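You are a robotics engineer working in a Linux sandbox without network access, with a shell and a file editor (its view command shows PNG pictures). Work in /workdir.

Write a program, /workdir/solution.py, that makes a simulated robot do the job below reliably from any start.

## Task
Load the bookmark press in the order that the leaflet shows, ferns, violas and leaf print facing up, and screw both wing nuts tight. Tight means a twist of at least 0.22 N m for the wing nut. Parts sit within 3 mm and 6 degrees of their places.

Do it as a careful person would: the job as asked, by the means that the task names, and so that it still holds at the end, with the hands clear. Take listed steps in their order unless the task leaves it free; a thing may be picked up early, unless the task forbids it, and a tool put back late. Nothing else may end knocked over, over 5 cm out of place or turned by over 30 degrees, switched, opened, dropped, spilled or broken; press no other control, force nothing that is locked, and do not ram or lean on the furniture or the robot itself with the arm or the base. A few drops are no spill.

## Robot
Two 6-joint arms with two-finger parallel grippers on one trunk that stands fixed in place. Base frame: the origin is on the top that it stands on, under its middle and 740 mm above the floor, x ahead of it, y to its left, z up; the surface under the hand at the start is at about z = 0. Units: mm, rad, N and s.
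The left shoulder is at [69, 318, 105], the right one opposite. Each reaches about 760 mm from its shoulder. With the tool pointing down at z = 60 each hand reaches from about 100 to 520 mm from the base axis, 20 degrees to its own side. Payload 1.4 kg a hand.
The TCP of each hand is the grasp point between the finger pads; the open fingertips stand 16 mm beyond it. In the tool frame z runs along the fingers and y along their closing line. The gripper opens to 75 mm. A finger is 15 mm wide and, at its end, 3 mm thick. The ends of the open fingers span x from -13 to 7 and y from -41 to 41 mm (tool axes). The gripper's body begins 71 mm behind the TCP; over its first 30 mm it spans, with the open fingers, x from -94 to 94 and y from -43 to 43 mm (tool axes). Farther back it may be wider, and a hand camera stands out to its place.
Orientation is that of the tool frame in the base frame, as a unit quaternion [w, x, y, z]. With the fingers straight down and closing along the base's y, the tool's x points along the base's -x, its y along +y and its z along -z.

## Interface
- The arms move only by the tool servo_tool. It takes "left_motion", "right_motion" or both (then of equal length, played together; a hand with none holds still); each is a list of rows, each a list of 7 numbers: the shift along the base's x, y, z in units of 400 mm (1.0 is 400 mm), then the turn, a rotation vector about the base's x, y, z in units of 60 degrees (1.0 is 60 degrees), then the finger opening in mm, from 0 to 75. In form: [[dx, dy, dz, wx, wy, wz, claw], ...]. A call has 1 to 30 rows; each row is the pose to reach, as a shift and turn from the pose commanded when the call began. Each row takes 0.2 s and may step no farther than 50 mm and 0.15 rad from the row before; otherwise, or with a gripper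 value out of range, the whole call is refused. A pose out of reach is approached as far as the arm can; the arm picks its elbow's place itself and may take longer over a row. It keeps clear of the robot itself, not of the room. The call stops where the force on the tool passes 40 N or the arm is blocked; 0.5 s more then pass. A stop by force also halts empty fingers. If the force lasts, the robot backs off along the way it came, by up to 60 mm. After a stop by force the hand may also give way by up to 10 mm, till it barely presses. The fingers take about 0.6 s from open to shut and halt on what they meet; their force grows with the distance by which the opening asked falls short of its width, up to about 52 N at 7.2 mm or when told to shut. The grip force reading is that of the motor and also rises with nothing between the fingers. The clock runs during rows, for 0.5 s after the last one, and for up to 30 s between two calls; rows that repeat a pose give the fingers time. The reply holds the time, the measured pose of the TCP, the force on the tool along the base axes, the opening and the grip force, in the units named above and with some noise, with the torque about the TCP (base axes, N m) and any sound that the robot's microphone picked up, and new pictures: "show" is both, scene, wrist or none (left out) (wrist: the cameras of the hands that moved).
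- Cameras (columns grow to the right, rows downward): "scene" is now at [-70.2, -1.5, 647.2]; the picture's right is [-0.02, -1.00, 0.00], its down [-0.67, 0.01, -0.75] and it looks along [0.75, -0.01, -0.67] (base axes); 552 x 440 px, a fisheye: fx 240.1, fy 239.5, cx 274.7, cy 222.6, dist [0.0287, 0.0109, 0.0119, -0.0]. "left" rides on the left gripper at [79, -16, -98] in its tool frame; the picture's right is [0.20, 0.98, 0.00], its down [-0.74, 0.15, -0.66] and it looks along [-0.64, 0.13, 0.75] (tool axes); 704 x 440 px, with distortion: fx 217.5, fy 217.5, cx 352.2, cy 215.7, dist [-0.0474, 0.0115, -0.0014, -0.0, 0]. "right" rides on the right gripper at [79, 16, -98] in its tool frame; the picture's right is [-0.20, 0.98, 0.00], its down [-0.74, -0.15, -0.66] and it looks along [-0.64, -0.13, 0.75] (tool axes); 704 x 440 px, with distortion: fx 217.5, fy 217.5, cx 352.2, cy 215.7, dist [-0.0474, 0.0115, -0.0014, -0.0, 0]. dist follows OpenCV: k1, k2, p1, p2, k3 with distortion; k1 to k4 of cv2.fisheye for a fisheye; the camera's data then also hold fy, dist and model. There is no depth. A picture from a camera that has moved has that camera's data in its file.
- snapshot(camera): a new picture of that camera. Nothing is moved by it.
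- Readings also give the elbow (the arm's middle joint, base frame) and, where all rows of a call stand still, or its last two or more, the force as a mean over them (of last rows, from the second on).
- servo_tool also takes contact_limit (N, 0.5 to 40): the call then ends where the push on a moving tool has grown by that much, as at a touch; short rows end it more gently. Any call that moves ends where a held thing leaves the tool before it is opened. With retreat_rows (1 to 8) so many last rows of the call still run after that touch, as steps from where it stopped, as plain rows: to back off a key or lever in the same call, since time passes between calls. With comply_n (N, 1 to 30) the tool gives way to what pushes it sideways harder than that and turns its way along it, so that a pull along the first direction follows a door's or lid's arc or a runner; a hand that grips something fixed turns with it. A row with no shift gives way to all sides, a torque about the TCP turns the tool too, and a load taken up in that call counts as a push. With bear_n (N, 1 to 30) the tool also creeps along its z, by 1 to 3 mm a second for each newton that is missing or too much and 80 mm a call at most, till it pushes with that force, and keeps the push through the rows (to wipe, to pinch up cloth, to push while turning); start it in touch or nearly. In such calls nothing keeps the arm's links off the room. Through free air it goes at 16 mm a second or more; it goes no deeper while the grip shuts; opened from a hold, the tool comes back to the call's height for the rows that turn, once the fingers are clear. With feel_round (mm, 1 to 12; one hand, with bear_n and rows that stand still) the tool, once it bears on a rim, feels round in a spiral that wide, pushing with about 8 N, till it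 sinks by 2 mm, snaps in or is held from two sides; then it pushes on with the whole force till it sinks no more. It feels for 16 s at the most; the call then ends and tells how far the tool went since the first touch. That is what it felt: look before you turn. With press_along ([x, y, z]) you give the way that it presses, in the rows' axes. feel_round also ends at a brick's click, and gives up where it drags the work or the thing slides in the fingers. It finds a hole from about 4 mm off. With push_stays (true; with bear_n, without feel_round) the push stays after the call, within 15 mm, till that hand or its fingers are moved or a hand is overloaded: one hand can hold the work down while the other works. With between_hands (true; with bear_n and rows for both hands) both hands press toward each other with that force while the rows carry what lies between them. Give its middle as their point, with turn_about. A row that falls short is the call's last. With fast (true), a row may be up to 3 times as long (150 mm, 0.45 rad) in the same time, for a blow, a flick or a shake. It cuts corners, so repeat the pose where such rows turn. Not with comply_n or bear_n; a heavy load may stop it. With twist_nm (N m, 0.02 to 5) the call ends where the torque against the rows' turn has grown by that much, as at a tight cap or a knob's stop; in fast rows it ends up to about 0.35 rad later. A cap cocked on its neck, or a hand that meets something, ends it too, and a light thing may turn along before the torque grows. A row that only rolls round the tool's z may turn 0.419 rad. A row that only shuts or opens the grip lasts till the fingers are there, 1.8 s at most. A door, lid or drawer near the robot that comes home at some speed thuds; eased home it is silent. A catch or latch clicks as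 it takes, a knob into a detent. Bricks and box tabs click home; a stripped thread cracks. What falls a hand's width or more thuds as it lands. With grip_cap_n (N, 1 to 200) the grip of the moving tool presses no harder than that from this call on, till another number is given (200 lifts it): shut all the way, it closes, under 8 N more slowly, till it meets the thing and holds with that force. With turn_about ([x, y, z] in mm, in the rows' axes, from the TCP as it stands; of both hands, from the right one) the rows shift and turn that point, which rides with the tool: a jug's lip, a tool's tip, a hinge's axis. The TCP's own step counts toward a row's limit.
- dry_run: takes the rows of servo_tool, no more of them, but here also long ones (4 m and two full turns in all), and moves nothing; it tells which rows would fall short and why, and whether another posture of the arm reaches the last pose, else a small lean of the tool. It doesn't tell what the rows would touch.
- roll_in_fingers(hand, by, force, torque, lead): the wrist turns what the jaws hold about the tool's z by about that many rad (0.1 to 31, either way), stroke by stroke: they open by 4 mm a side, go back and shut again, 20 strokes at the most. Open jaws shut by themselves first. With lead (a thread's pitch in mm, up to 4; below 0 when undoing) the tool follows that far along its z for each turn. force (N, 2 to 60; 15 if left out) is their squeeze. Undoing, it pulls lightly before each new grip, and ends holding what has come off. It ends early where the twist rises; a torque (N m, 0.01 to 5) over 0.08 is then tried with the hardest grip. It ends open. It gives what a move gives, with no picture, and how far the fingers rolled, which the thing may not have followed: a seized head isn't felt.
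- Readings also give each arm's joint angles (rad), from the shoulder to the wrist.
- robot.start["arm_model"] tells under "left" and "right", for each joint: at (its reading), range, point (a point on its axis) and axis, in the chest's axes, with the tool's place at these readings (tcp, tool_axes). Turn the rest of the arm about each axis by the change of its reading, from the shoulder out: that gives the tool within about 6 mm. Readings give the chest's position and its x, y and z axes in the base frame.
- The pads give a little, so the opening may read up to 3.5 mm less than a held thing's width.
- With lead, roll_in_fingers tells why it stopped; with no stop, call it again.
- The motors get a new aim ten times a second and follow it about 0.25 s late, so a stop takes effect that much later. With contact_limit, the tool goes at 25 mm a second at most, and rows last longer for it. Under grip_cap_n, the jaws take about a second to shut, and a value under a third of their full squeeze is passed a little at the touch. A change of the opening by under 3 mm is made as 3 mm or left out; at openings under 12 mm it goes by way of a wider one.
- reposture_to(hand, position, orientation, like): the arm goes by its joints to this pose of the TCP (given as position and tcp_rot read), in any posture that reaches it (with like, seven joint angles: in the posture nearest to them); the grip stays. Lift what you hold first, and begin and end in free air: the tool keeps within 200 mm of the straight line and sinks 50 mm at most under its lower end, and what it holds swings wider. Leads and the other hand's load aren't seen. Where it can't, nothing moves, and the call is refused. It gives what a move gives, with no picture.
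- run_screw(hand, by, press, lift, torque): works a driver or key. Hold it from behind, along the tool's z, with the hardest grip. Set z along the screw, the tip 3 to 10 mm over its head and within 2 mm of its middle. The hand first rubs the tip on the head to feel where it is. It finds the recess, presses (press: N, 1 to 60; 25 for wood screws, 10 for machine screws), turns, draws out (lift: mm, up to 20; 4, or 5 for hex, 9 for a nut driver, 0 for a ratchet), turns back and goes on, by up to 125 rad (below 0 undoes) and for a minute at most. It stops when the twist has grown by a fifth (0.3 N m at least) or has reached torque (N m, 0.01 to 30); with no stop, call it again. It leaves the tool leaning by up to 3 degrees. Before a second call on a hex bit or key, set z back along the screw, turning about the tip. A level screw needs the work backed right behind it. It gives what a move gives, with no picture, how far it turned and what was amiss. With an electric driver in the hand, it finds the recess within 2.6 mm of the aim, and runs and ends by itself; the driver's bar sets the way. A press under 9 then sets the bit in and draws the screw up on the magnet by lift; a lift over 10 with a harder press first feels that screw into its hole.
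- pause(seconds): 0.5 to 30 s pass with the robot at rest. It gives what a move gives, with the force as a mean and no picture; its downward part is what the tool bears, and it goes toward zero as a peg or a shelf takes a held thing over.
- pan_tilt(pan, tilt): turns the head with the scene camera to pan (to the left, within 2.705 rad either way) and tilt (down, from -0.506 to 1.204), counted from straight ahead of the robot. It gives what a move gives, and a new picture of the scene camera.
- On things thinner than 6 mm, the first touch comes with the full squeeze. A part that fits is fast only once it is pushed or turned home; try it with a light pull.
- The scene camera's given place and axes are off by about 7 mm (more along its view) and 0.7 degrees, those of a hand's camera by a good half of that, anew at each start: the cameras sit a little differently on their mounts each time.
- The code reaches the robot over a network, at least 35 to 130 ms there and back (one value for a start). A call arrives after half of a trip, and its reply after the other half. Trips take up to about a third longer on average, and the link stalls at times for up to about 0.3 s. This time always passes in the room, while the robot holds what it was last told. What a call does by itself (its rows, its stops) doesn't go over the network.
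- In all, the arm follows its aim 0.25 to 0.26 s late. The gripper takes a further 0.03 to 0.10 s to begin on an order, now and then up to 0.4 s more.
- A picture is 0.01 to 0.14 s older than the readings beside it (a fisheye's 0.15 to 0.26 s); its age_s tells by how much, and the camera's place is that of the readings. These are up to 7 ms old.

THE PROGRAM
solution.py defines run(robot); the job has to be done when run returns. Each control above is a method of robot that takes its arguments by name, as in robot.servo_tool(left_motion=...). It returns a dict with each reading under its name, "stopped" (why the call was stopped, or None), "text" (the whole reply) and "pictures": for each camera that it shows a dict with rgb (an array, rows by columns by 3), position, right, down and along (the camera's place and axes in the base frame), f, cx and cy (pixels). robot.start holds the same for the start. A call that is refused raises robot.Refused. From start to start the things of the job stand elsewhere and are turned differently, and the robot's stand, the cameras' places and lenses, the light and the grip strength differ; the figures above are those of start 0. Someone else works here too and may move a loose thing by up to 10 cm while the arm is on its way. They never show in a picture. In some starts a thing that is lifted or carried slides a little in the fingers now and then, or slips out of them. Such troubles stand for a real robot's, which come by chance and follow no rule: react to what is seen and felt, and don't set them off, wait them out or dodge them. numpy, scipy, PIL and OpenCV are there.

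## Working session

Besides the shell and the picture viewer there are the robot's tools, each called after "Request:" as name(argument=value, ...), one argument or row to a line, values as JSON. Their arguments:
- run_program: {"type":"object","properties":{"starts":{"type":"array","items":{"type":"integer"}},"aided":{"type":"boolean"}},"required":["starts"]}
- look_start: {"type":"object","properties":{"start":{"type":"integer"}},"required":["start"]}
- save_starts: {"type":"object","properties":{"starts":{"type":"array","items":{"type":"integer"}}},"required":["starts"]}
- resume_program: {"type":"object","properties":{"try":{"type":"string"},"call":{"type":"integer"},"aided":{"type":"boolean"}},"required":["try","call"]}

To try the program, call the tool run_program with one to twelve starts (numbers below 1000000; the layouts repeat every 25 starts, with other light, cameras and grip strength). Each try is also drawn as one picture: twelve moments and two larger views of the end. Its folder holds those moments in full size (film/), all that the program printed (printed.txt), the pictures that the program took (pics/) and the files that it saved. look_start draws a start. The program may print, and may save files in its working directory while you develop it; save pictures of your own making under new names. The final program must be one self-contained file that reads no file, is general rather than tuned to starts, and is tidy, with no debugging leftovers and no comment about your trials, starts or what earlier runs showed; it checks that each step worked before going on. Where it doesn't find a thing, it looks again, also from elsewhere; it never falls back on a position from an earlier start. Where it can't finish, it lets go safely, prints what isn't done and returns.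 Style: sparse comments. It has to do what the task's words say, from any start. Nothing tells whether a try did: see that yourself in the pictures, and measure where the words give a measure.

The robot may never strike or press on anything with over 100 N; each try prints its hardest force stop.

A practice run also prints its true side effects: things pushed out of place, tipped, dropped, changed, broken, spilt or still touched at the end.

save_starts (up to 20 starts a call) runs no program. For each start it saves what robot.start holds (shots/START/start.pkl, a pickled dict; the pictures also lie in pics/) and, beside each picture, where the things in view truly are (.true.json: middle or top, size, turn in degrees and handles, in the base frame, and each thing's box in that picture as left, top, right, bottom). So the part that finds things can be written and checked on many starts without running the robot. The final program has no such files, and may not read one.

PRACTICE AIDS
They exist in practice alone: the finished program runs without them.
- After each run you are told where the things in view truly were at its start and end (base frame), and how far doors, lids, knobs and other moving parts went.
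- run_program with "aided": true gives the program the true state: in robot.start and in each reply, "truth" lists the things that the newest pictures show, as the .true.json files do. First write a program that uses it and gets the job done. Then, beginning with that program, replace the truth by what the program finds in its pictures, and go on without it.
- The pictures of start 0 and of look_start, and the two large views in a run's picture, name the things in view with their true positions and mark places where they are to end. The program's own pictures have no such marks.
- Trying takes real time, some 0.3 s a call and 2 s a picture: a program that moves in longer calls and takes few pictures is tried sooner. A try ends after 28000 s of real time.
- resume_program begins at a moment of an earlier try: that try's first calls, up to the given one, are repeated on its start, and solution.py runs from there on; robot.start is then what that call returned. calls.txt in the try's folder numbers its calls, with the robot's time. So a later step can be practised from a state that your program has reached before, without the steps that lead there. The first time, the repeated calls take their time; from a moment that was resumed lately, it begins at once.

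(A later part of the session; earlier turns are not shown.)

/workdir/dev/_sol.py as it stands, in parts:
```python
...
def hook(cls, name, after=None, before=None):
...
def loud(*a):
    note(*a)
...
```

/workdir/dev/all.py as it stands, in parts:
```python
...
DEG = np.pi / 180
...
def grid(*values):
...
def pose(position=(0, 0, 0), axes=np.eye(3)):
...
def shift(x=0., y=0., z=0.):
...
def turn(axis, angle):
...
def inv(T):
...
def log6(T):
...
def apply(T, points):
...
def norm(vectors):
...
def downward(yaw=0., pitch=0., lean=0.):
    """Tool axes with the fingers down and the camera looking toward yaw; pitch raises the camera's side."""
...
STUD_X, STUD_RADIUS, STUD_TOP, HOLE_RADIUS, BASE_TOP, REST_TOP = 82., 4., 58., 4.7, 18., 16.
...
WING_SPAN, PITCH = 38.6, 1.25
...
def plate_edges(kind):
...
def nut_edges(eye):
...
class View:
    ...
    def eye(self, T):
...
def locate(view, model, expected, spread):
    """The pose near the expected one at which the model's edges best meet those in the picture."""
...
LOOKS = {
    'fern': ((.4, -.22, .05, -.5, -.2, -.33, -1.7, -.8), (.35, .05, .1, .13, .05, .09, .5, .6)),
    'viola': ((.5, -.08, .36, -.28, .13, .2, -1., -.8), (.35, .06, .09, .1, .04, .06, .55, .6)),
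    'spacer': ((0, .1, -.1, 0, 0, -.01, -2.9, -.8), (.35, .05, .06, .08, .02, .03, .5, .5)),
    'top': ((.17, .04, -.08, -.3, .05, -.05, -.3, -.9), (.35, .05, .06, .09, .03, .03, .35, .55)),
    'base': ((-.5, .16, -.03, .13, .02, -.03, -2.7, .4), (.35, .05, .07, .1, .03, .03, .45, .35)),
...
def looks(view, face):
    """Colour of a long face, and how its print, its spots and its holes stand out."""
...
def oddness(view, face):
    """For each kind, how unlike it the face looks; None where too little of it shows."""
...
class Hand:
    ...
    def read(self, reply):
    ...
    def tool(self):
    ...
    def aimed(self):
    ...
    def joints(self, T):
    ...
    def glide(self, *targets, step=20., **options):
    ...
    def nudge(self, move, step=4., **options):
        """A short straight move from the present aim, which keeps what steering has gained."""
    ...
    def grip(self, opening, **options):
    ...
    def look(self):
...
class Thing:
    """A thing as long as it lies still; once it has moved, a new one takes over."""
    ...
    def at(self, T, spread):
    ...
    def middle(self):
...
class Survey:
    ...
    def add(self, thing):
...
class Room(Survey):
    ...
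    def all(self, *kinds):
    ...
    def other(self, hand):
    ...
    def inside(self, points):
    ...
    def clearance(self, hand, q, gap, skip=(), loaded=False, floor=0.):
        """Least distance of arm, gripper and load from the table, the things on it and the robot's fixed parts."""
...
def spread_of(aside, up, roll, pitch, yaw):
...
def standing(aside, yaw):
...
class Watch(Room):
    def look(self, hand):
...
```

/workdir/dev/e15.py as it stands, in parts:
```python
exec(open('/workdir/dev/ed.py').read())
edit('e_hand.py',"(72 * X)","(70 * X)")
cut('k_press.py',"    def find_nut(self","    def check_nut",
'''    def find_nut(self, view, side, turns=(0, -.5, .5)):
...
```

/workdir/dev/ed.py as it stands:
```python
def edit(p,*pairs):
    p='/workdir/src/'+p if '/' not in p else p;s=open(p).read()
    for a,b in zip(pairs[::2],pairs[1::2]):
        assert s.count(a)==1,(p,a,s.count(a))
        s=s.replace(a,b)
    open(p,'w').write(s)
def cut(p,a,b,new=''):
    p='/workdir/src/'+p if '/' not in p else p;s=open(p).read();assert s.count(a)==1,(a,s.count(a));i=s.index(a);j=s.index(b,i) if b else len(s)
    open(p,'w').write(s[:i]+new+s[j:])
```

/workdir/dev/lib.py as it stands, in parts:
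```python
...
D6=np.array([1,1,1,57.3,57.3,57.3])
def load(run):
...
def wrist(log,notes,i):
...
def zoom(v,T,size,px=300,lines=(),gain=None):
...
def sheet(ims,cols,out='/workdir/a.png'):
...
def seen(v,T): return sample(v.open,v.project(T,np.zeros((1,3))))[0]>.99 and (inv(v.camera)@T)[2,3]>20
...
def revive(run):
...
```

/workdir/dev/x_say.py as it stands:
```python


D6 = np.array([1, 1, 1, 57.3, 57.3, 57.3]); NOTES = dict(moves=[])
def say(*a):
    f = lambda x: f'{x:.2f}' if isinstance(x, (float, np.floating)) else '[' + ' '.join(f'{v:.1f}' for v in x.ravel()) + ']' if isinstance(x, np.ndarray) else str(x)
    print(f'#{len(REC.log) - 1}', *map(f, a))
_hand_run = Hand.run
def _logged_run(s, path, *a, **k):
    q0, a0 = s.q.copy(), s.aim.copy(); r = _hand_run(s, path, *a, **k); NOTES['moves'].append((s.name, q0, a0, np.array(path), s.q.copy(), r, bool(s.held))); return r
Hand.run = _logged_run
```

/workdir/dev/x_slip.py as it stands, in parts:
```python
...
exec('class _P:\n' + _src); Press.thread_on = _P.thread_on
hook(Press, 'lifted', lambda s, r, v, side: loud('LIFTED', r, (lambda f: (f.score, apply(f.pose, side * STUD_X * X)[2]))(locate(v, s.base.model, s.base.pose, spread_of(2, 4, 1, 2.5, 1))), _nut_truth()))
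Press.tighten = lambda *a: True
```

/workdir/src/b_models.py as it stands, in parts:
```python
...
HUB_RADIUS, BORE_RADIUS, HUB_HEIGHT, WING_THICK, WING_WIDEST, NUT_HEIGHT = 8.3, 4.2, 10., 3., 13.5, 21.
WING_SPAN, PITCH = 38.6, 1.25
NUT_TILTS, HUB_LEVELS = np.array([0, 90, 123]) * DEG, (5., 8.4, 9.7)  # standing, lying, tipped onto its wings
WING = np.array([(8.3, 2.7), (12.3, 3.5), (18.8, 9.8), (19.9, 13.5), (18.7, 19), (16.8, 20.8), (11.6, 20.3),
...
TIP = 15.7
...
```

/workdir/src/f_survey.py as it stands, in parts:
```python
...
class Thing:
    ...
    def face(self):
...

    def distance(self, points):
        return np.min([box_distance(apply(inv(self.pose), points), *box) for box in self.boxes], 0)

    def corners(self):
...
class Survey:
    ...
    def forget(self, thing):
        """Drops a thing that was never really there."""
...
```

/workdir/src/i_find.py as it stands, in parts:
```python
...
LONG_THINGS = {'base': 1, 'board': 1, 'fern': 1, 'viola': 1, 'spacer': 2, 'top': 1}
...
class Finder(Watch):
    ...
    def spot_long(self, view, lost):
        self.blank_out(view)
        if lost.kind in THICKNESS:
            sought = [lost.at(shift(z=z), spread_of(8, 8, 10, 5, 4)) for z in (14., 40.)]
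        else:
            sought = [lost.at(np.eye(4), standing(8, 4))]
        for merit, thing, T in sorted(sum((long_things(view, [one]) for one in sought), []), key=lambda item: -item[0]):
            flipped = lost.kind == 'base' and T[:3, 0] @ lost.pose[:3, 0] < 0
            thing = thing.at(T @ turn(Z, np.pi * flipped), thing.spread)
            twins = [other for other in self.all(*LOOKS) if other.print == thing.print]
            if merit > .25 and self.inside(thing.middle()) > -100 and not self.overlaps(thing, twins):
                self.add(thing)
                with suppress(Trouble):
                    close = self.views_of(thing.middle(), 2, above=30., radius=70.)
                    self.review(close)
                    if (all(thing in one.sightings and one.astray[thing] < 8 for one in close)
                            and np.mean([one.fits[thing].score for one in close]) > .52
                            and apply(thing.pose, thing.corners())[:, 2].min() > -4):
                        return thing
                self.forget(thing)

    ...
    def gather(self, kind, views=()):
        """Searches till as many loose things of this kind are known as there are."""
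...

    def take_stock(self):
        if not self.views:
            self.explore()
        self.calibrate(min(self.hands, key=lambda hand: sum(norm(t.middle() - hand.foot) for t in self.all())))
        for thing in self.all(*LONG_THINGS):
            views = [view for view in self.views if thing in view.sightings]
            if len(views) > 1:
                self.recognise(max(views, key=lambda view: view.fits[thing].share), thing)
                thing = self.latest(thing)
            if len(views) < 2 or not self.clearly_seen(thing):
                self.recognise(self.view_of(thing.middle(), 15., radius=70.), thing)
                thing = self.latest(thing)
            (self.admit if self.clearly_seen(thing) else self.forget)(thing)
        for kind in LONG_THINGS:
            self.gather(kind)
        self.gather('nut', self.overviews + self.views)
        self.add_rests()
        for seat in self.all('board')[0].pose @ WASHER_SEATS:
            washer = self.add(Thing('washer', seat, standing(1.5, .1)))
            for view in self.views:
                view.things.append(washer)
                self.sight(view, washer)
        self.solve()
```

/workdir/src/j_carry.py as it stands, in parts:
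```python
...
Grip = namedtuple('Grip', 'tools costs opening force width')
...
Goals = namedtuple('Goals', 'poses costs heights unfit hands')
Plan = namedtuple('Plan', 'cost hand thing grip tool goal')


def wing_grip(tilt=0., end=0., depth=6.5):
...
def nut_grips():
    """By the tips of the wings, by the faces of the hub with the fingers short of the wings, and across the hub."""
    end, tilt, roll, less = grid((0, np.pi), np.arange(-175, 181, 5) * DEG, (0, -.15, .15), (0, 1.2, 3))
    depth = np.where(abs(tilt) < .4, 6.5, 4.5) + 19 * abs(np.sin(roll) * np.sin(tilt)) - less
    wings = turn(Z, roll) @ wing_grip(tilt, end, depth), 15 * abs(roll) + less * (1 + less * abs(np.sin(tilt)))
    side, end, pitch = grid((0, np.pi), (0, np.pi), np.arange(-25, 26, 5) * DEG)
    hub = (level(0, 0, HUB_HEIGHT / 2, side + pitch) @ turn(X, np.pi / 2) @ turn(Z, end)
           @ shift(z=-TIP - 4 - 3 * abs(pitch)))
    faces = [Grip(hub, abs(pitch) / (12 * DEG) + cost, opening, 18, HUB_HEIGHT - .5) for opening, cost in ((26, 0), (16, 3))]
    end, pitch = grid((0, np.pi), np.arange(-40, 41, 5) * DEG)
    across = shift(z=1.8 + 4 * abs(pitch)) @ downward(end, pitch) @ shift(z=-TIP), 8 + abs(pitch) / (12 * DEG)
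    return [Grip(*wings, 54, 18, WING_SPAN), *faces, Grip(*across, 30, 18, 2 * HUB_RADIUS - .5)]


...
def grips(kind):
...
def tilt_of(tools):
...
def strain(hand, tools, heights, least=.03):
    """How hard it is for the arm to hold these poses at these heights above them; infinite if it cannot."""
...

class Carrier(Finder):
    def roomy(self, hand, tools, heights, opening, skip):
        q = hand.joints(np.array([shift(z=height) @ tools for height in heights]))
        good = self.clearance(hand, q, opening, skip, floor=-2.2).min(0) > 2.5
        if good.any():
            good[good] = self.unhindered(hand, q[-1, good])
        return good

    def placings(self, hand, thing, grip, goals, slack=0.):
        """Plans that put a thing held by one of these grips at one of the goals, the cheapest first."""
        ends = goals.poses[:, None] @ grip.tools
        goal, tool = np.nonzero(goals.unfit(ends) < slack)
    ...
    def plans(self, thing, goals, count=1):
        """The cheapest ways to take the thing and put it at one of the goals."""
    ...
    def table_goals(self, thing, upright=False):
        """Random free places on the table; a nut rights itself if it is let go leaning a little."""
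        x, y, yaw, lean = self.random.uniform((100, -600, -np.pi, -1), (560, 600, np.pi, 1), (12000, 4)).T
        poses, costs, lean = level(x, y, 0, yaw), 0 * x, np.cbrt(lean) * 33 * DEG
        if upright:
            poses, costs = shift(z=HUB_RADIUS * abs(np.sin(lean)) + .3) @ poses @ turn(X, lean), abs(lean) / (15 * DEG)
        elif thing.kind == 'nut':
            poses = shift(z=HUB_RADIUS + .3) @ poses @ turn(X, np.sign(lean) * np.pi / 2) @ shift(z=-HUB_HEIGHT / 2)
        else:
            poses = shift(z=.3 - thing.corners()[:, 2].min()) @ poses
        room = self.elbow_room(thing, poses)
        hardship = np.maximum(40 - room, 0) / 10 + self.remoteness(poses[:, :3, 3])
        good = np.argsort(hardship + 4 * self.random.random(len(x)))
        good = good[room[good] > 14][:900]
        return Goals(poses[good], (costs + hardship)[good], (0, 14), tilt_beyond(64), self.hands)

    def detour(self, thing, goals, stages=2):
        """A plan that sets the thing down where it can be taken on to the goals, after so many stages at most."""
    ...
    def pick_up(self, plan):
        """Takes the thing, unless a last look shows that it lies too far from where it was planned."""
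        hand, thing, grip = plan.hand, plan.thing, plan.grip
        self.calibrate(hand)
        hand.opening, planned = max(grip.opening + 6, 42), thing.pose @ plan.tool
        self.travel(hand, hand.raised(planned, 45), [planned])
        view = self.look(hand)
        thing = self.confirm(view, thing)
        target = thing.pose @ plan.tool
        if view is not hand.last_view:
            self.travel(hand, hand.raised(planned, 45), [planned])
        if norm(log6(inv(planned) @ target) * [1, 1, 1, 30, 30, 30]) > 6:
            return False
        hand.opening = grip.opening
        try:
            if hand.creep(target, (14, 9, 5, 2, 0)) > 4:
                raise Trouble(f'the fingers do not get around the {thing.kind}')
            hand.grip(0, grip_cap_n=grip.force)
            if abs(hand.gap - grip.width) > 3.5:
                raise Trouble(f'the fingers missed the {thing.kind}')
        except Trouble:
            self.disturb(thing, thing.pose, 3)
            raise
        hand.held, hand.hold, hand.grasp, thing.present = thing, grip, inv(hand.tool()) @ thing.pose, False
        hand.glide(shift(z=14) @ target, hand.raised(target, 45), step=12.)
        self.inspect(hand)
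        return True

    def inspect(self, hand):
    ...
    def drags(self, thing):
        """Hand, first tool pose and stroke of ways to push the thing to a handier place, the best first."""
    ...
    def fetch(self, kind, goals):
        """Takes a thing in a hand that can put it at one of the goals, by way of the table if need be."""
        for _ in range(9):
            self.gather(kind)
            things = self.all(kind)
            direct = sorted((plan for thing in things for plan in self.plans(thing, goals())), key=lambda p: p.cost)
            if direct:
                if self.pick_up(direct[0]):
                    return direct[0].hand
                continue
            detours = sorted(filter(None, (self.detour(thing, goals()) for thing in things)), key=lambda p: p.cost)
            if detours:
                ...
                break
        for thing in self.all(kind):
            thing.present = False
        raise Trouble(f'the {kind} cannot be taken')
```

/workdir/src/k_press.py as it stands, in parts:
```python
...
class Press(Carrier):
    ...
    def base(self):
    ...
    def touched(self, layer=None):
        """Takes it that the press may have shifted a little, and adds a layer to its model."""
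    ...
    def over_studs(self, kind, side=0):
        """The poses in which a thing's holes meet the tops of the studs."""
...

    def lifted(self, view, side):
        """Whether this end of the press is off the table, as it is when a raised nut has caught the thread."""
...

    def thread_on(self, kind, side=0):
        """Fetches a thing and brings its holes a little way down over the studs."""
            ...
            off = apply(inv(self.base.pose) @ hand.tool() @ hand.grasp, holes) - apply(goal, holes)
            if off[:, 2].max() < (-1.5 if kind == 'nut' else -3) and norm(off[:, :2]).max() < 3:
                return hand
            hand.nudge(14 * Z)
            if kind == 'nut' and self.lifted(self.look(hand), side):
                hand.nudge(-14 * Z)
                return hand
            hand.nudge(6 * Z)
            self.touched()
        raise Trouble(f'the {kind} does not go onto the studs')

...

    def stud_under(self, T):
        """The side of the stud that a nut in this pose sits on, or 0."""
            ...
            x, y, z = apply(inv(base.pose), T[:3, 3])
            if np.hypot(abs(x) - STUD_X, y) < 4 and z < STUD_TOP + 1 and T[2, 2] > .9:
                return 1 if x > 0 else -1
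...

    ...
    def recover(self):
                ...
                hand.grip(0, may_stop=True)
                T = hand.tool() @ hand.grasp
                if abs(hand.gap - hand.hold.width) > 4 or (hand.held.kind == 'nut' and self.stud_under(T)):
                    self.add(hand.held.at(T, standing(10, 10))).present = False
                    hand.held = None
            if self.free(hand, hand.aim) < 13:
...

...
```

```bash
cd /workdir && python3 - <<'E'
exec(open('/workdir/dev/ed.py').read())
edit('k_press.py',
""" and norm(off[:, :2]).max() < 3:
                return hand
            hand.nudge(14 * Z)
            if kind == 'nut' and self.lifted(self.look(hand), side):
                hand.nudge(-14 * Z)
                return hand
            hand.nudge(6 * Z)
""",""" and norm(off[:, :2]).max() < 3 or self.caught(hand):
                return hand
            hand.nudge(20 * Z) if kind != 'nut' else hand.glide(shift(z=14) @ over)
""",
"""    def stud_under(self, T):""","""    def stud_under(self, T, spare=0.):""",
"< 4 and z < STUD_TOP + 1 and T[2, 2] > .9","< 4 + spare and z < STUD_TOP + 1 + spare and T[2, 2] > .8",
"""                T = hand.tool() @ hand.grasp
                if abs(hand.gap - hand.hold.width) > 4 or (hand.held.kind == 'nut' and self.stud_under(T)):
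                    self.add(hand.held.at(T, standing(10, 10))).present = False
""","""                if abs(hand.gap - hand.hold.width) > 4 or self.caught(hand):
                    self.add(hand.held.at(hand.tool() @ hand.grasp, standing(10, 10))).present = False
""")
edit('k_press.py',"hand.nudge(20 * Z) if kind != 'nut' else hand.glide(shift(z=14) @ over)","hand.nudge(((over - hand.aimed())[2, 3] + 14) * Z)")
cut('k_press.py',"    def lifted(","    def thread_on(",'''    def caught(self, hand):
        """Raises a nut held over a stud; if the press comes along, the nut is on the thread and is lowered again."""
        side = hand.held.kind == 'nut' and self.stud_under(hand.tool() @ hand.grasp, 10.)
        if side:
            hand.nudge(18 * Z)
            fit = locate(self.look(hand), self.base.model, self.base.pose, spread_of(2, 4, 1, 2.5, 1))
            if fit.score > .4 and apply(fit.pose, side * STUD_X * X)[2] > 4:
                return hand.nudge(-18 * Z)
        return False

''')
s=open('/workdir/dev/x_slip.py').read();i=s.index("hook(Press, 'lifted'");j=s.index('Press.tighten')
open('/workdir/dev/x_slip.py','w').write(s[:i]+"hook(Press, 'caught', lambda s, r, h: h.held.kind == 'nut' and loud('CAUGHT', r))\n"+s[j:])
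E
cat > /tmp/t.py <<'E'
import sys;sys.path.insert(0,'/workdir/dev')
from lib import *
J,log,notes=revive('050_start136')
N=[t[1] for t in notes['things'] if t[0]=='nut'][-1];print(log6(N)*D6,N[2])
ims=[]
for v in notes['views'][-5:]:
    V=wrist(log,notes,v[0])
    if seen(V,N):ims.append(zoom(V,N,150,400,[nut_edges(V.eye(N))[:,:3]]))
sheet(ims[:3],3)
E
python3 /tmp/t.py; awk '{n=substr($1,2)+0} n>=128&&n<=160' runs/050_start141/trace.txt | cut -c1-150
```

```text
[455.75 238.64  20.3    6.07 151.51  52.34] [-0.29  0.61 -0.74 20.3 ]
#130   see viola True 0.70/1.00/0.9  
#130 dropped [0.1 -0.0 29.6 0.2 -0.1 0.2]
#130 drag spacer False
#130 TROUBLE the spacer cannot be taken fetch/thread_on/lay/attempt/run
#130 search spacer
```

View /workdir/a.png

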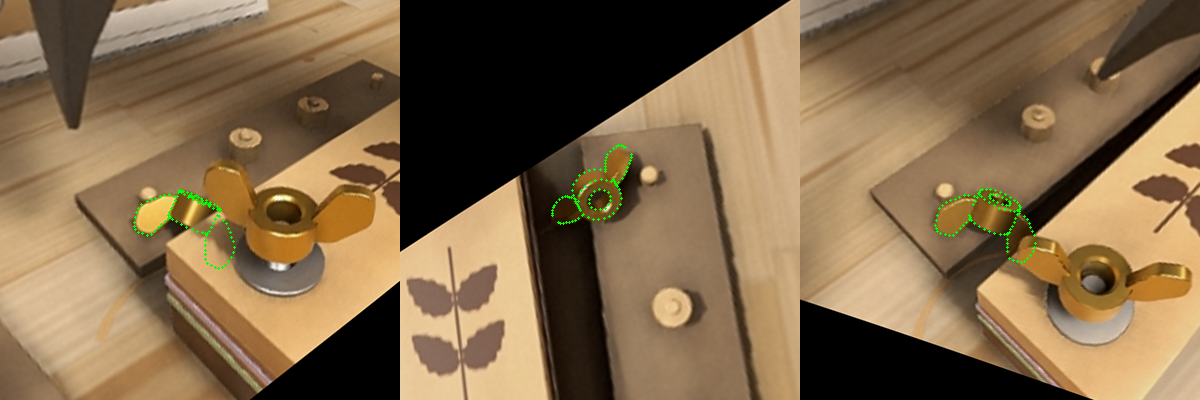

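```bash
cd /workdir && python3 - <<'E'
exec(open('/workdir/dev/ed.py').read())
edit('j_carry.py',
"""    end, pitch = grid((0, np.pi), np.arange(-40, 41, 5) * DEG)
    across = shift(z=1.8 + 4 * abs(pitch)) @ downward(end, pitch) @ shift(z=-TIP), 8 + abs(pitch) / (12 * DEG)
""","""    end, roll, pitch = grid((0, np.pi), (0, -.4, .4), np.arange(-175, 181, 5) * DEG)
    tips = shift(z=np.minimum(1.8 + 4 * abs(pitch), 5)) @ downward(end + roll, pitch)
    across = tips @ shift(z=2 * (abs(pitch) > .8) - TIP), 8 + 15 * abs(roll) + np.minimum(abs(pitch), 1.5) / (12 * DEG)
""",
"""            poses = shift(z=HUB_RADIUS + .3) @ poses @ turn(X, np.sign(lean) * np.pi / 2) @ shift(z=-HUB_HEIGHT / 2)
""","""            way = self.random.integers(1, 3, len(x))
            poses = shift(z=HUB_LEVELS[way] + .2) @ poses @ turn(X, np.sign(lean) * NUT_TILTS[way])
            poses, costs = poses @ shift(z=-HUB_HEIGHT / 2), 3. * way
""")
edit('b_models.py',"(5., 8.4, 9.7)  #","np.array([5, 8.4, 9.7])  #")
E
cat > /tmp/t.py <<'E'
import sys;sys.path.insert(0,'/workdir/dev')
from lib import *
J,log,notes=revive('050_start136')
N=[t[1] for t in notes['things'] if t[0]=='nut'][-1];n=J.add(Thing('nut',N,standing(1,1)));J.nuts={1:(46,0)};J.touched()
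t=time.time();p=J.detour(n,J.over_studs('nut',-1));print(p and (p.cost,p.grip.width,tilt_of(N@p.tool)/DEG,p.goal[2]),time.time()-t)
for g in grips('nut'):
    T=N@g.tools;h=J.hands[0];ok=(tilt_of(T)<52*DEG)&np.isfinite(strain(h,T,(0,14)));print(g.width,ok.sum(),ok.any() and J.clearance(h,h.joints(T[ok]),g.opening,[n],floor=-2.2).max())
J,log,notes=revive('050_start141')
S=[t[1] for t in notes['things'] if t[0]=='spacer' and t[1][0,3]>500];print([s[:3,3] for s in S],J.hands[0].errors[6:9])
for t in J.all('nut','washer'): t.present=False
J.base.top=30;J.touched();h=J.hands[0]
for d in (-10,0,5,10,20,30,50):
    s=J.add(Thing('spacer',shift(.92*d,.38*d)@S[0],standing(1,1)));p=J.plans(s,J.over_studs('spacer'));q=J.detour(s,J.over_studs('spacer'))
    g=grips('spacer')[0];T=s.pose@g.tools;ok=np.isfinite(strain(h,T,(0,14)))
    print(d,[x.cost for x in p],q and q.cost,len(J.drags(s)),ok.sum(),ok.any() and J.clearance(h,h.joints(T[ok]),63,[s]).max(),J.inside(s.middle()));s.present=False
E
python3 /tmp/t.py; grep -A2 "found spacer" runs/050_start141/trace.txt | tail -3| cut -c1-150;  grep "stock\|explored" runs/050_start141/trace.txt
```

```text
None 0.8310329914093018
38.6 345 -8.348890506208932
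9.5 1 -2.6561336924003154
9.5 1 -4.816198748865416
16.1 24 -1.2739639508201446
[array([527.87, 414.14,  56.3 ]), array([563.62, 439.02,  10.34]), array([547.97, 450.09,  11.77]), array([535.72, 438.53,  27.08]), array([532.9 , 435.79,  30.2 ]), array([596.09, 547.57,  20.3 ])] [3.   4.92 0.01]
-10 [np.float64(5.696822159932923)] None 1 612 56.11277010170683 279.88290954204894
0 [np.float64(5.866103083453051)] None 1 554 56.11277722780508 271.97990431157905
5 [np.float64(5.890603026988586)] None 1 522 58.8719888946388 268.0284016963441
10 [np.float64(5.915111183006822)] None 1 484 59.752385630840735 264.07689908110916
20 [np.float64(5.9641511102549245)] None 1 416 59.75239330745591 256.1738938506394
30 [np.float64(6.619502637271678)] None 1 347 61.8144975946027 248.27088862016944
50 [np.float64(7.278445086034127)] None 1 216 64.11993948050775 232.46487815922978
#206 found spacer [595.7 547.5 17.6]
#206 pick spacer 49.60 left 13.46 [595.7 547.5 17.6] 16.88 -> [328.6 395.7 62.3] 16.94
#209   see spacer True 0.71/1.00/3.6  
#25 explored 6  sp10 to10 bo19 ba19 fe24 vi22 sp324
#55 stock 14  sp8 to10 bo11 ba9 fe12 vi11 sp303 nu12 nu12 wa10 wa11
```

```bash
cd /workdir && cat > /tmp/t.py <<'E'
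import sys;sys.path.insert(0,'/workdir/dev')
from lib import *
log,notes=load('050_start141')
for k,T,s in notes['stock']:
    if k in('spacer','top','rest'):print(k,log6(T)*D6)
S=[T for k,T,s in notes['stock'] if k=='spacer'][-1];ims=[]
for v in notes['views'][:14]:
    V=wrist(log,notes,v[0]);f=locate(V,plate_edges('spacer'),S,spread_of(2,1,1,1,1))
    if f.share>.3:
        o=oddness(V,f.pose);print(v[0],'%.2f %.2f'%(f.score,f.share),log6(inv(S)@f.pose)*D6,o and {k:round(float(x),2) for k,x in o.items()},looks(V,f.pose)[-1]);ims.append(zoom(V,S,300,300,[plate_edges('spacer')(V.eye(S))[:,:3]]))
sheet(ims[:4],4)
E
python3 /tmp/t.py;  awk '{n=substr($1,2)+0} n>=25&&n<=55' runs/050_start141/trace.txt | cut -c1-150
```

```text
spacer [220.69 121.89  20.06  -0.03  -0.13 151.11]
top [244.91 -19.17  23.91   8.85  -3.66 158.63]
spacer [327.87 396.36  17.59  -0.29   0.09 154.35]
rest [220.51 121.98   0.     0.     0.   151.08]
rest [183.75  55.46   0.     0.     0.   151.08]
rest [542.77 487.74   0.     0.     0.   138.34]
rest [489.84 427.66   0.     0.     0.   138.38]
rest [327.79 396.53   0.     0.     0.   154.33]
rest [360.72 465.02   0.     0.     0.   154.33]
28 0.61 0.87 [-0.38 -0.04  0.2  -0.29  1.91  0.51] {'fern': 2.12, 'viola': 2.33, 'spacer': 0.78, 'top': 1.62, 'base': 0.36, 'board': 1.27} -0.38867664
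30 0.55 0.37 [-0.19  0.2   0.11 -0.06  0.27  0.06] None 0.6814546585083008
34 0.67 0.99 [ 0.51 -0.35 -0.64 -0.04  0.   -0.05] {'fern': 2.02, 'viola': 2.1, 'spacer': 0.53, 'top': 1.55, 'base': 0.78, 'board': 1.42} -1.2173882
36 0.51 0.95 [ 0.12 -0.43 -0.17  1.    0.47 -0.64] {'fern': 1.96, 'viola': 2.09, 'spacer': 0.5, 'top': 1.56, 'base': 0.65, 'board': 1.14} -0.4979782
38 0.60 1.00 [-2.22 -0.67 -0.62  0.11 -0.03 -0.1 ] {'fern': 2.31, 'viola': 2.42, 'spacer': 0.84, 'top': 1.69, 'base': 0.07, 'board': 1.25} 0.3689289
42 0.62 0.58 [-0.06 -0.46 -1.02  1.15  0.66 -0.71] {'fern': 2.61, 'viola': 2.96, 'spacer': 2.15, 'top': 2.79, 'base': 2.13, 'board': 2.3} -0.38273287
55 0.58 0.49 [-0.57 -0.34 -0.23 -0.1   0.26 -0.27] {'fern': 2.13, 'viola': 2.25, 'spacer': 0.8, 'top': 1.47, 'base': 0.53, 'board': 1.08} -0.1678176
#25 explored 6  sp10 to10 bo19 ba19 fe24 vi22 sp324
#42 tour left True [1.5 0.3 0.7 -0.3 1.0 1.5] [1.6 5.3 -1.1]
#42   see spacer True 0.72/0.91/1.0  
#42   see top True 0.81/0.97/0.9  
#42   see board True 0.68/1.00/1.7  
#42   see base True 0.71/1.00/0.9  
#42   see fern True 0.83/1.00/0.8  
#42   see viola True 0.92/1.00/2.1  
#42   see spacer True 0.49/1.00/-1.0 renewed 0.67/0.99/0.6 
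#42 search nut
#49 found nut [486.4 241.0 8.9]
#49 search nut
#55 found nut [441.7 145.1 8.5]
#55 stock 14  sp8 to10 bo11 ba9 fe12 vi11 sp303 nu12 nu12 wa10 wa11
#55 nut [-0.5 57.3 0.8] [490.7 240.4 8.7] 5
#55 nut [-0.9 57.3 -1.0] [440.0 148.3 8.6] 3
#55 pick fern 49.60 left 6.27 [542.9 487.6 19.0] 18.17 -> [329.1 395.7 62.2] 17.97
```

View /workdir/a.png

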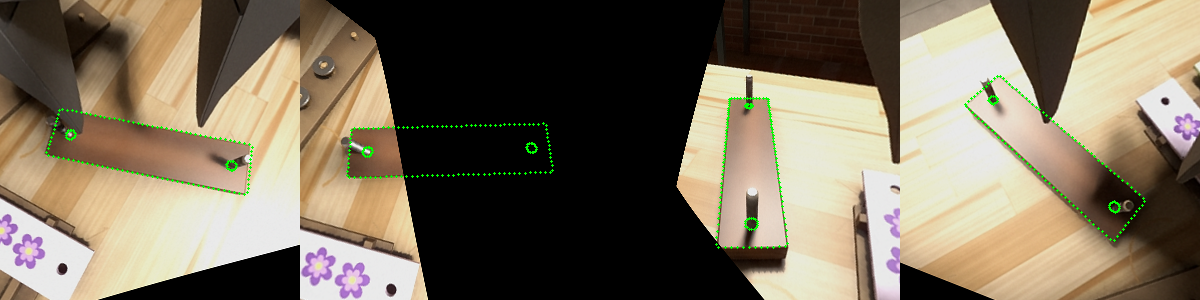

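```bash
cd /workdir && python3 - <<'E'
exec(open('/workdir/dev/ed.py').read())
edit('f_survey.py',"""    def distance(self, points):""","""    def coincides(self, other):
        return other is not self and norm((self.face() - other.face())[:3, 3] / (20, 20, 2.7)) < 1

    def distance(self, points):""")
edit('i_find.py',
"""                            and apply(thing.pose, thing.corners())[:, 2].min() > -4):
""","""                            and apply(thing.pose, thing.corners())[:, 2].min() > -4
                            and not any(map(thing.coincides, self.all(*LOOKS)))):
""",
"""    def take_stock(""","""    def likeness(self, thing):
        views = [view for view in self.views if thing in view.sightings]
        odd = [odd[thing.print] for odd in (oddness(view, thing.face()) for view in views) if odd] or [1.]
        return np.median([view.fits[thing].score for view in views]) - .25 * np.median(odd)

    def take_stock(""",
"""        for kind in LONG_THINGS:
            self.gather(kind)
""","""        for thing in sorted(self.all(*LONG_THINGS), key=self.likeness):
            if sum(norm((thing.pose - other.pose)[:2, 3]) < 25 for other in self.all(*LONG_THINGS)) > 1:
                self.forget(thing)
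        for kind in LONG_THINGS:
            self.gather(kind)
""")
edit('j_carry.py',
"""class Carrier(Finder):
""","""class Carrier(Finder):
    leeway = LEEWAY

""","floor=-2.2).min(0) > 2.5","floor=-2.2).min(0) > self.leeway",
"""Plan = namedtuple('Plan', 'cost hand thing grip tool goal')
""","""Plan = namedtuple('Plan', 'cost hand thing grip tool goal')
LEEWAY = 2.5
""",
"""        for thing in self.all(kind):
            thing.present = False
""","""        for thing in self.all(kind):
            thing.present = False
        self.leeway = max(self.leeway - 1.5, -2)
""",
"""        self.inspect(hand)
        return True
""","""        self.leeway = LEEWAY
        self.inspect(hand)
        return True
""",
"""    return [Grip(*wings, 54, 18, WING_SPAN), *faces, Grip(*across, 30, 18, 2 * HUB_RADIUS - .5)]
""","""    across = [Grip(tools, costs + cost, opening, 18, 2 * HUB_RADIUS - .5) for opening, cost in ((30, 8), (22, 11))]
    return [Grip(*wings, 54, 18, WING_SPAN), *faces, *across]
""",
"""    across = tips @ shift(z=2 * (abs(pitch) > .8) - TIP), 8 + 15 * abs(roll) + np.minimum(abs(pitch), 1.5) / (12 * DEG)
""","""    tools, costs = tips @ shift(z=2 * (abs(pitch) > .8) - TIP), 15 * abs(roll) + 5 * np.minimum(abs(pitch), 1.5)
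""")
E
cat > /tmp/t.py <<'E'
import sys;sys.path.insert(0,'/workdir/dev')
from lib import *
J,log,notes=revive('050_start136')
N=[t[1] for t in notes['things'] if t[0]=='nut'][-1];n=J.add(Thing('nut',N,standing(1,1)));J.nuts={1:(46,0)};J.touched()
for J.leeway in (2.5,1,-.5,-2):
  t=time.time();p=J.detour(n,J.over_studs('nut',-1));print(p and (p.cost,p.grip.width,tilt_of(N@p.tool)/DEG,p.goal[2]),len(J.drags(n)),time.time()-t)
E
python3 /tmp/t.py; cd dev; time python3 p1.py 2>&1 | tail -28 | cut -c1-160
```

```text
None 0 1.2779130935668945
None 1 1.291541576385498
(np.float64(35.480897403629974), 16.1, np.float64(32.68838566378038), array([ 0.  ,  0.84, -0.54, 12.62])) 1 1.882636308670044
(np.float64(29.75472083175299), 16.1, np.float64(39.20113710687444), array([ 0.  , -0.84, -0.54, 12.62])) 2 1.967050313949585
0 fe:l4 sp:l3 vi:l3 sp:l7 to:l3 wa:l3 nu:l6W30/50/10>l3 nu:l9H0/61/29>l3 4s
1 fe:l3 sp:l3 vi:l3 sp:l5 to:r5 wa:l4 wa:l3 nu:r6W25/38/27>l4 nu:r7W45/24/21>l3 7s
2 base r8 36mm 2deg fe:r5 sp:r4 vi:r4 sp:r6 to:r4 wa:r2 wa:r2 nu:r6W45/26/19>r3 nu:r6W35/47/8>r3 14s
3 base l7 63mm -26deg fe:l3 sp:l3 vi:l3 sp:l4 to:l3 wa:l3 wa:l4 nu:l6W10/50/30>l3 nu:l9H0/60/30>l4 11s
4 fe:l6 sp:r3 vi:r4 sp:l7 to:r5 wa:r3 wa:r4 nu:r7W10/47/33>r4 nu:r8H5/59/31>l4 7s
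5 base l5 41mm -17deg fe:l3 sp:l3 vi:l4 sp:l3 to:r9(x-28 z-10 p0 l12) wa:l3 nu:l6W20/52/18>l3 nu:l8H10/60/30>l3 12s
6 fe:l5 sp:l3 vi:l4 sp:l20(x0 z-6 p12 l12) to:l3 wa:l3 wa:l4 nu:l7W25/39/26>l3 nu:l9H5/57/33>l3 5s
7 base l4 23mm -4deg fe:l5 sp:l3 vi:l3 sp:l8(x-28 z-6 p23 l0) to:l3 wa:l3 wa:l3 nu:l7H0/59/31>l3 nu:l8H0/61/29>l3 7s
8 fe:r3 sp:r3 vi:r3 sp:r4 to:r4 wa:r4 wa:r3 nu:r6W15/51/24>r3 nu:r7W10/52/28>r3 6s
9 base l7 43mm -6deg fe:l3 sp:l3 vi:l2 sp:l3 to:r5 wa:l3 wa:l3 nu:l7W25/47/18>l3 nu:l9H5/59/31>l3 18s
10 fe:r4 sp:r3 vi:r3 sp:r4 to:r8(x14 z-9 p0 l9) wa:r3 wa:r3 nu:r8H10/64/27>r3 4s
11 fe:l6 sp:l3 vi:l4 sp:l9(x-72 z-6 p23 l0) to:l3 wa:l3 nu:l6H0/61/29>l3 nu:l7H0/63/27>l3 4s
12 fe:l4 sp:l3 vi:l3 sp:l14(x-28 z-7 p0 l12) to:l5 wa:l3 wa:l3 nu:l7W20/38/32>l3 nu:l7H0/60/30>l3 5s
13 fe:l6 sp:l3 vi:l4 sp:l10(x0 z-8 p23 l5) to:l3 wa:l3 wa:l3 nu:l7H0/57/33>l3 nu:l7H0/60/30>l3 5s
14 base r6 11mm -8deg fe:r4 sp:r4 vi:r4 sp:r4 to:r4 wa:r3 wa:r2 nu:r7H0/61/29>r3 nu:r7H0/58/32>r3 10s
15 fe:l4 sp:l4 vi:l3 sp:l4 to:l4 wa:l3 wa:l3 nu:l8H0/62/28>l3 nu:l8H0/0/90>l6W25/42/23>l3 9s
16 fe:l6 sp:l3 vi:l4 sp:l19(x-20 z-7 p18 l8) to:l5 wa:l3 wa:l3 nu:l6W40/38/12>l3 nu:l7H0/59/31>l3 4s
17 base l4 13mm -2deg fe:l7 sp:l3 vi:l5 sp:l10(x-72 z-6 p23 l0) to:l3 wa:l3 wa:l3 nu:l6W45/34/11>l3 nu:l8H5/59/31>l3 6s
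18 fe:l9(x-48 z-6 p23 l0) sp:l4 vi:l6 sp:drag75/36>l9(x-72 z-7 p18 l3) to:l4 wa:l3 wa:l3 nu:l6W35/42/13>l3 nu:l9H15/63/28>l3 4s
19 base l7 68mm 21deg fe:l4 sp:l3 vi:l3 sp:l6 to:l3 wa:l3 wa:l3 nu:l6W40/32/18>l3 nu:l6W25/37/28>l3 9s
20 fe:l5 sp:l3 vi:l4 sp:l6 to:l4 wa:l3 wa:l4 nu:l6W40/38/12>l3 nu:l8H0/59/31>l3 5s
21 base l8 44mm -51deg fe:l3 sp:l3 vi:l3 sp:r4 to:r4 wa:r4 nu:r6W45/35/10>l4 nu:l6W35/38/17>l3 16s
22 base r8 27mm 59deg fe:l3 sp:r3 vi:l3 sp:l3 to:r4 nu:l9H0/58/32>r4 nu:l9H10/60/30>l3 13s
23 fe:l6 sp:l3 vi:l4 sp:drag75/30>l6 to:l3 wa:l3 wa:l4 nu:l7H0/60/30>l3 5s
24 fe:l7 sp:l3 vi:l4 sp:drag75/36>l7 to:l4 wa:l3 wa:l4 nu:l6W30/39/21>l3 nu:l8H5/59/31>l3 7s
real	3m21.197s
user	3m59.990s
sys	0m2.819s
```

```bash
cd /workdir && wc -l src/*.py && cat dev/b.sh && cat dev/build.py && ls runs | tail -12 && df -h . | tail -1
```

```text
   177 src/a_geometry.py
   186 src/b_models.py
   200 src/c_vision.py
   183 src/d_search.py
   199 src/e_hand.py
   152 src/f_survey.py
   163 src/g_room.py
   118 src/h_watch.py
   303 src/i_find.py
   322 src/j_carry.py
   419 src/k_press.py
  2422 total
#!/bin/sh
cd /workdir && python3 dev/build.py dev/x_say.py dev/x_score.py dev/x_trace.py "$@" && python3 -c "import ast;ast.parse(open('solution.py').read())"
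import sys,glob
parts=sorted(glob.glob('/workdir/src/*.py'))+sys.argv[1:]
if len(sys.argv)>1: parts.append('/workdir/dev/tail_log.py')
s=''.join(open(f).read() for f in parts).rstrip()+'\n'
if len(sys.argv)>1: s=s.replace("                trouble = error\n","                trouble = error; isinstance(error, Trouble) or loud('BUG', __import__('traceback').format_exc()[-700:])\n")
open('/workdir/solution.py','w').write(s)
044_start123
044_start124
045_start104
045_start117
045_start120
045_start121
045_start122
050_start126
050_start132
050_start136
050_start139
050_start141
/dev/vda        252G  4.6G   77G   6% /
```

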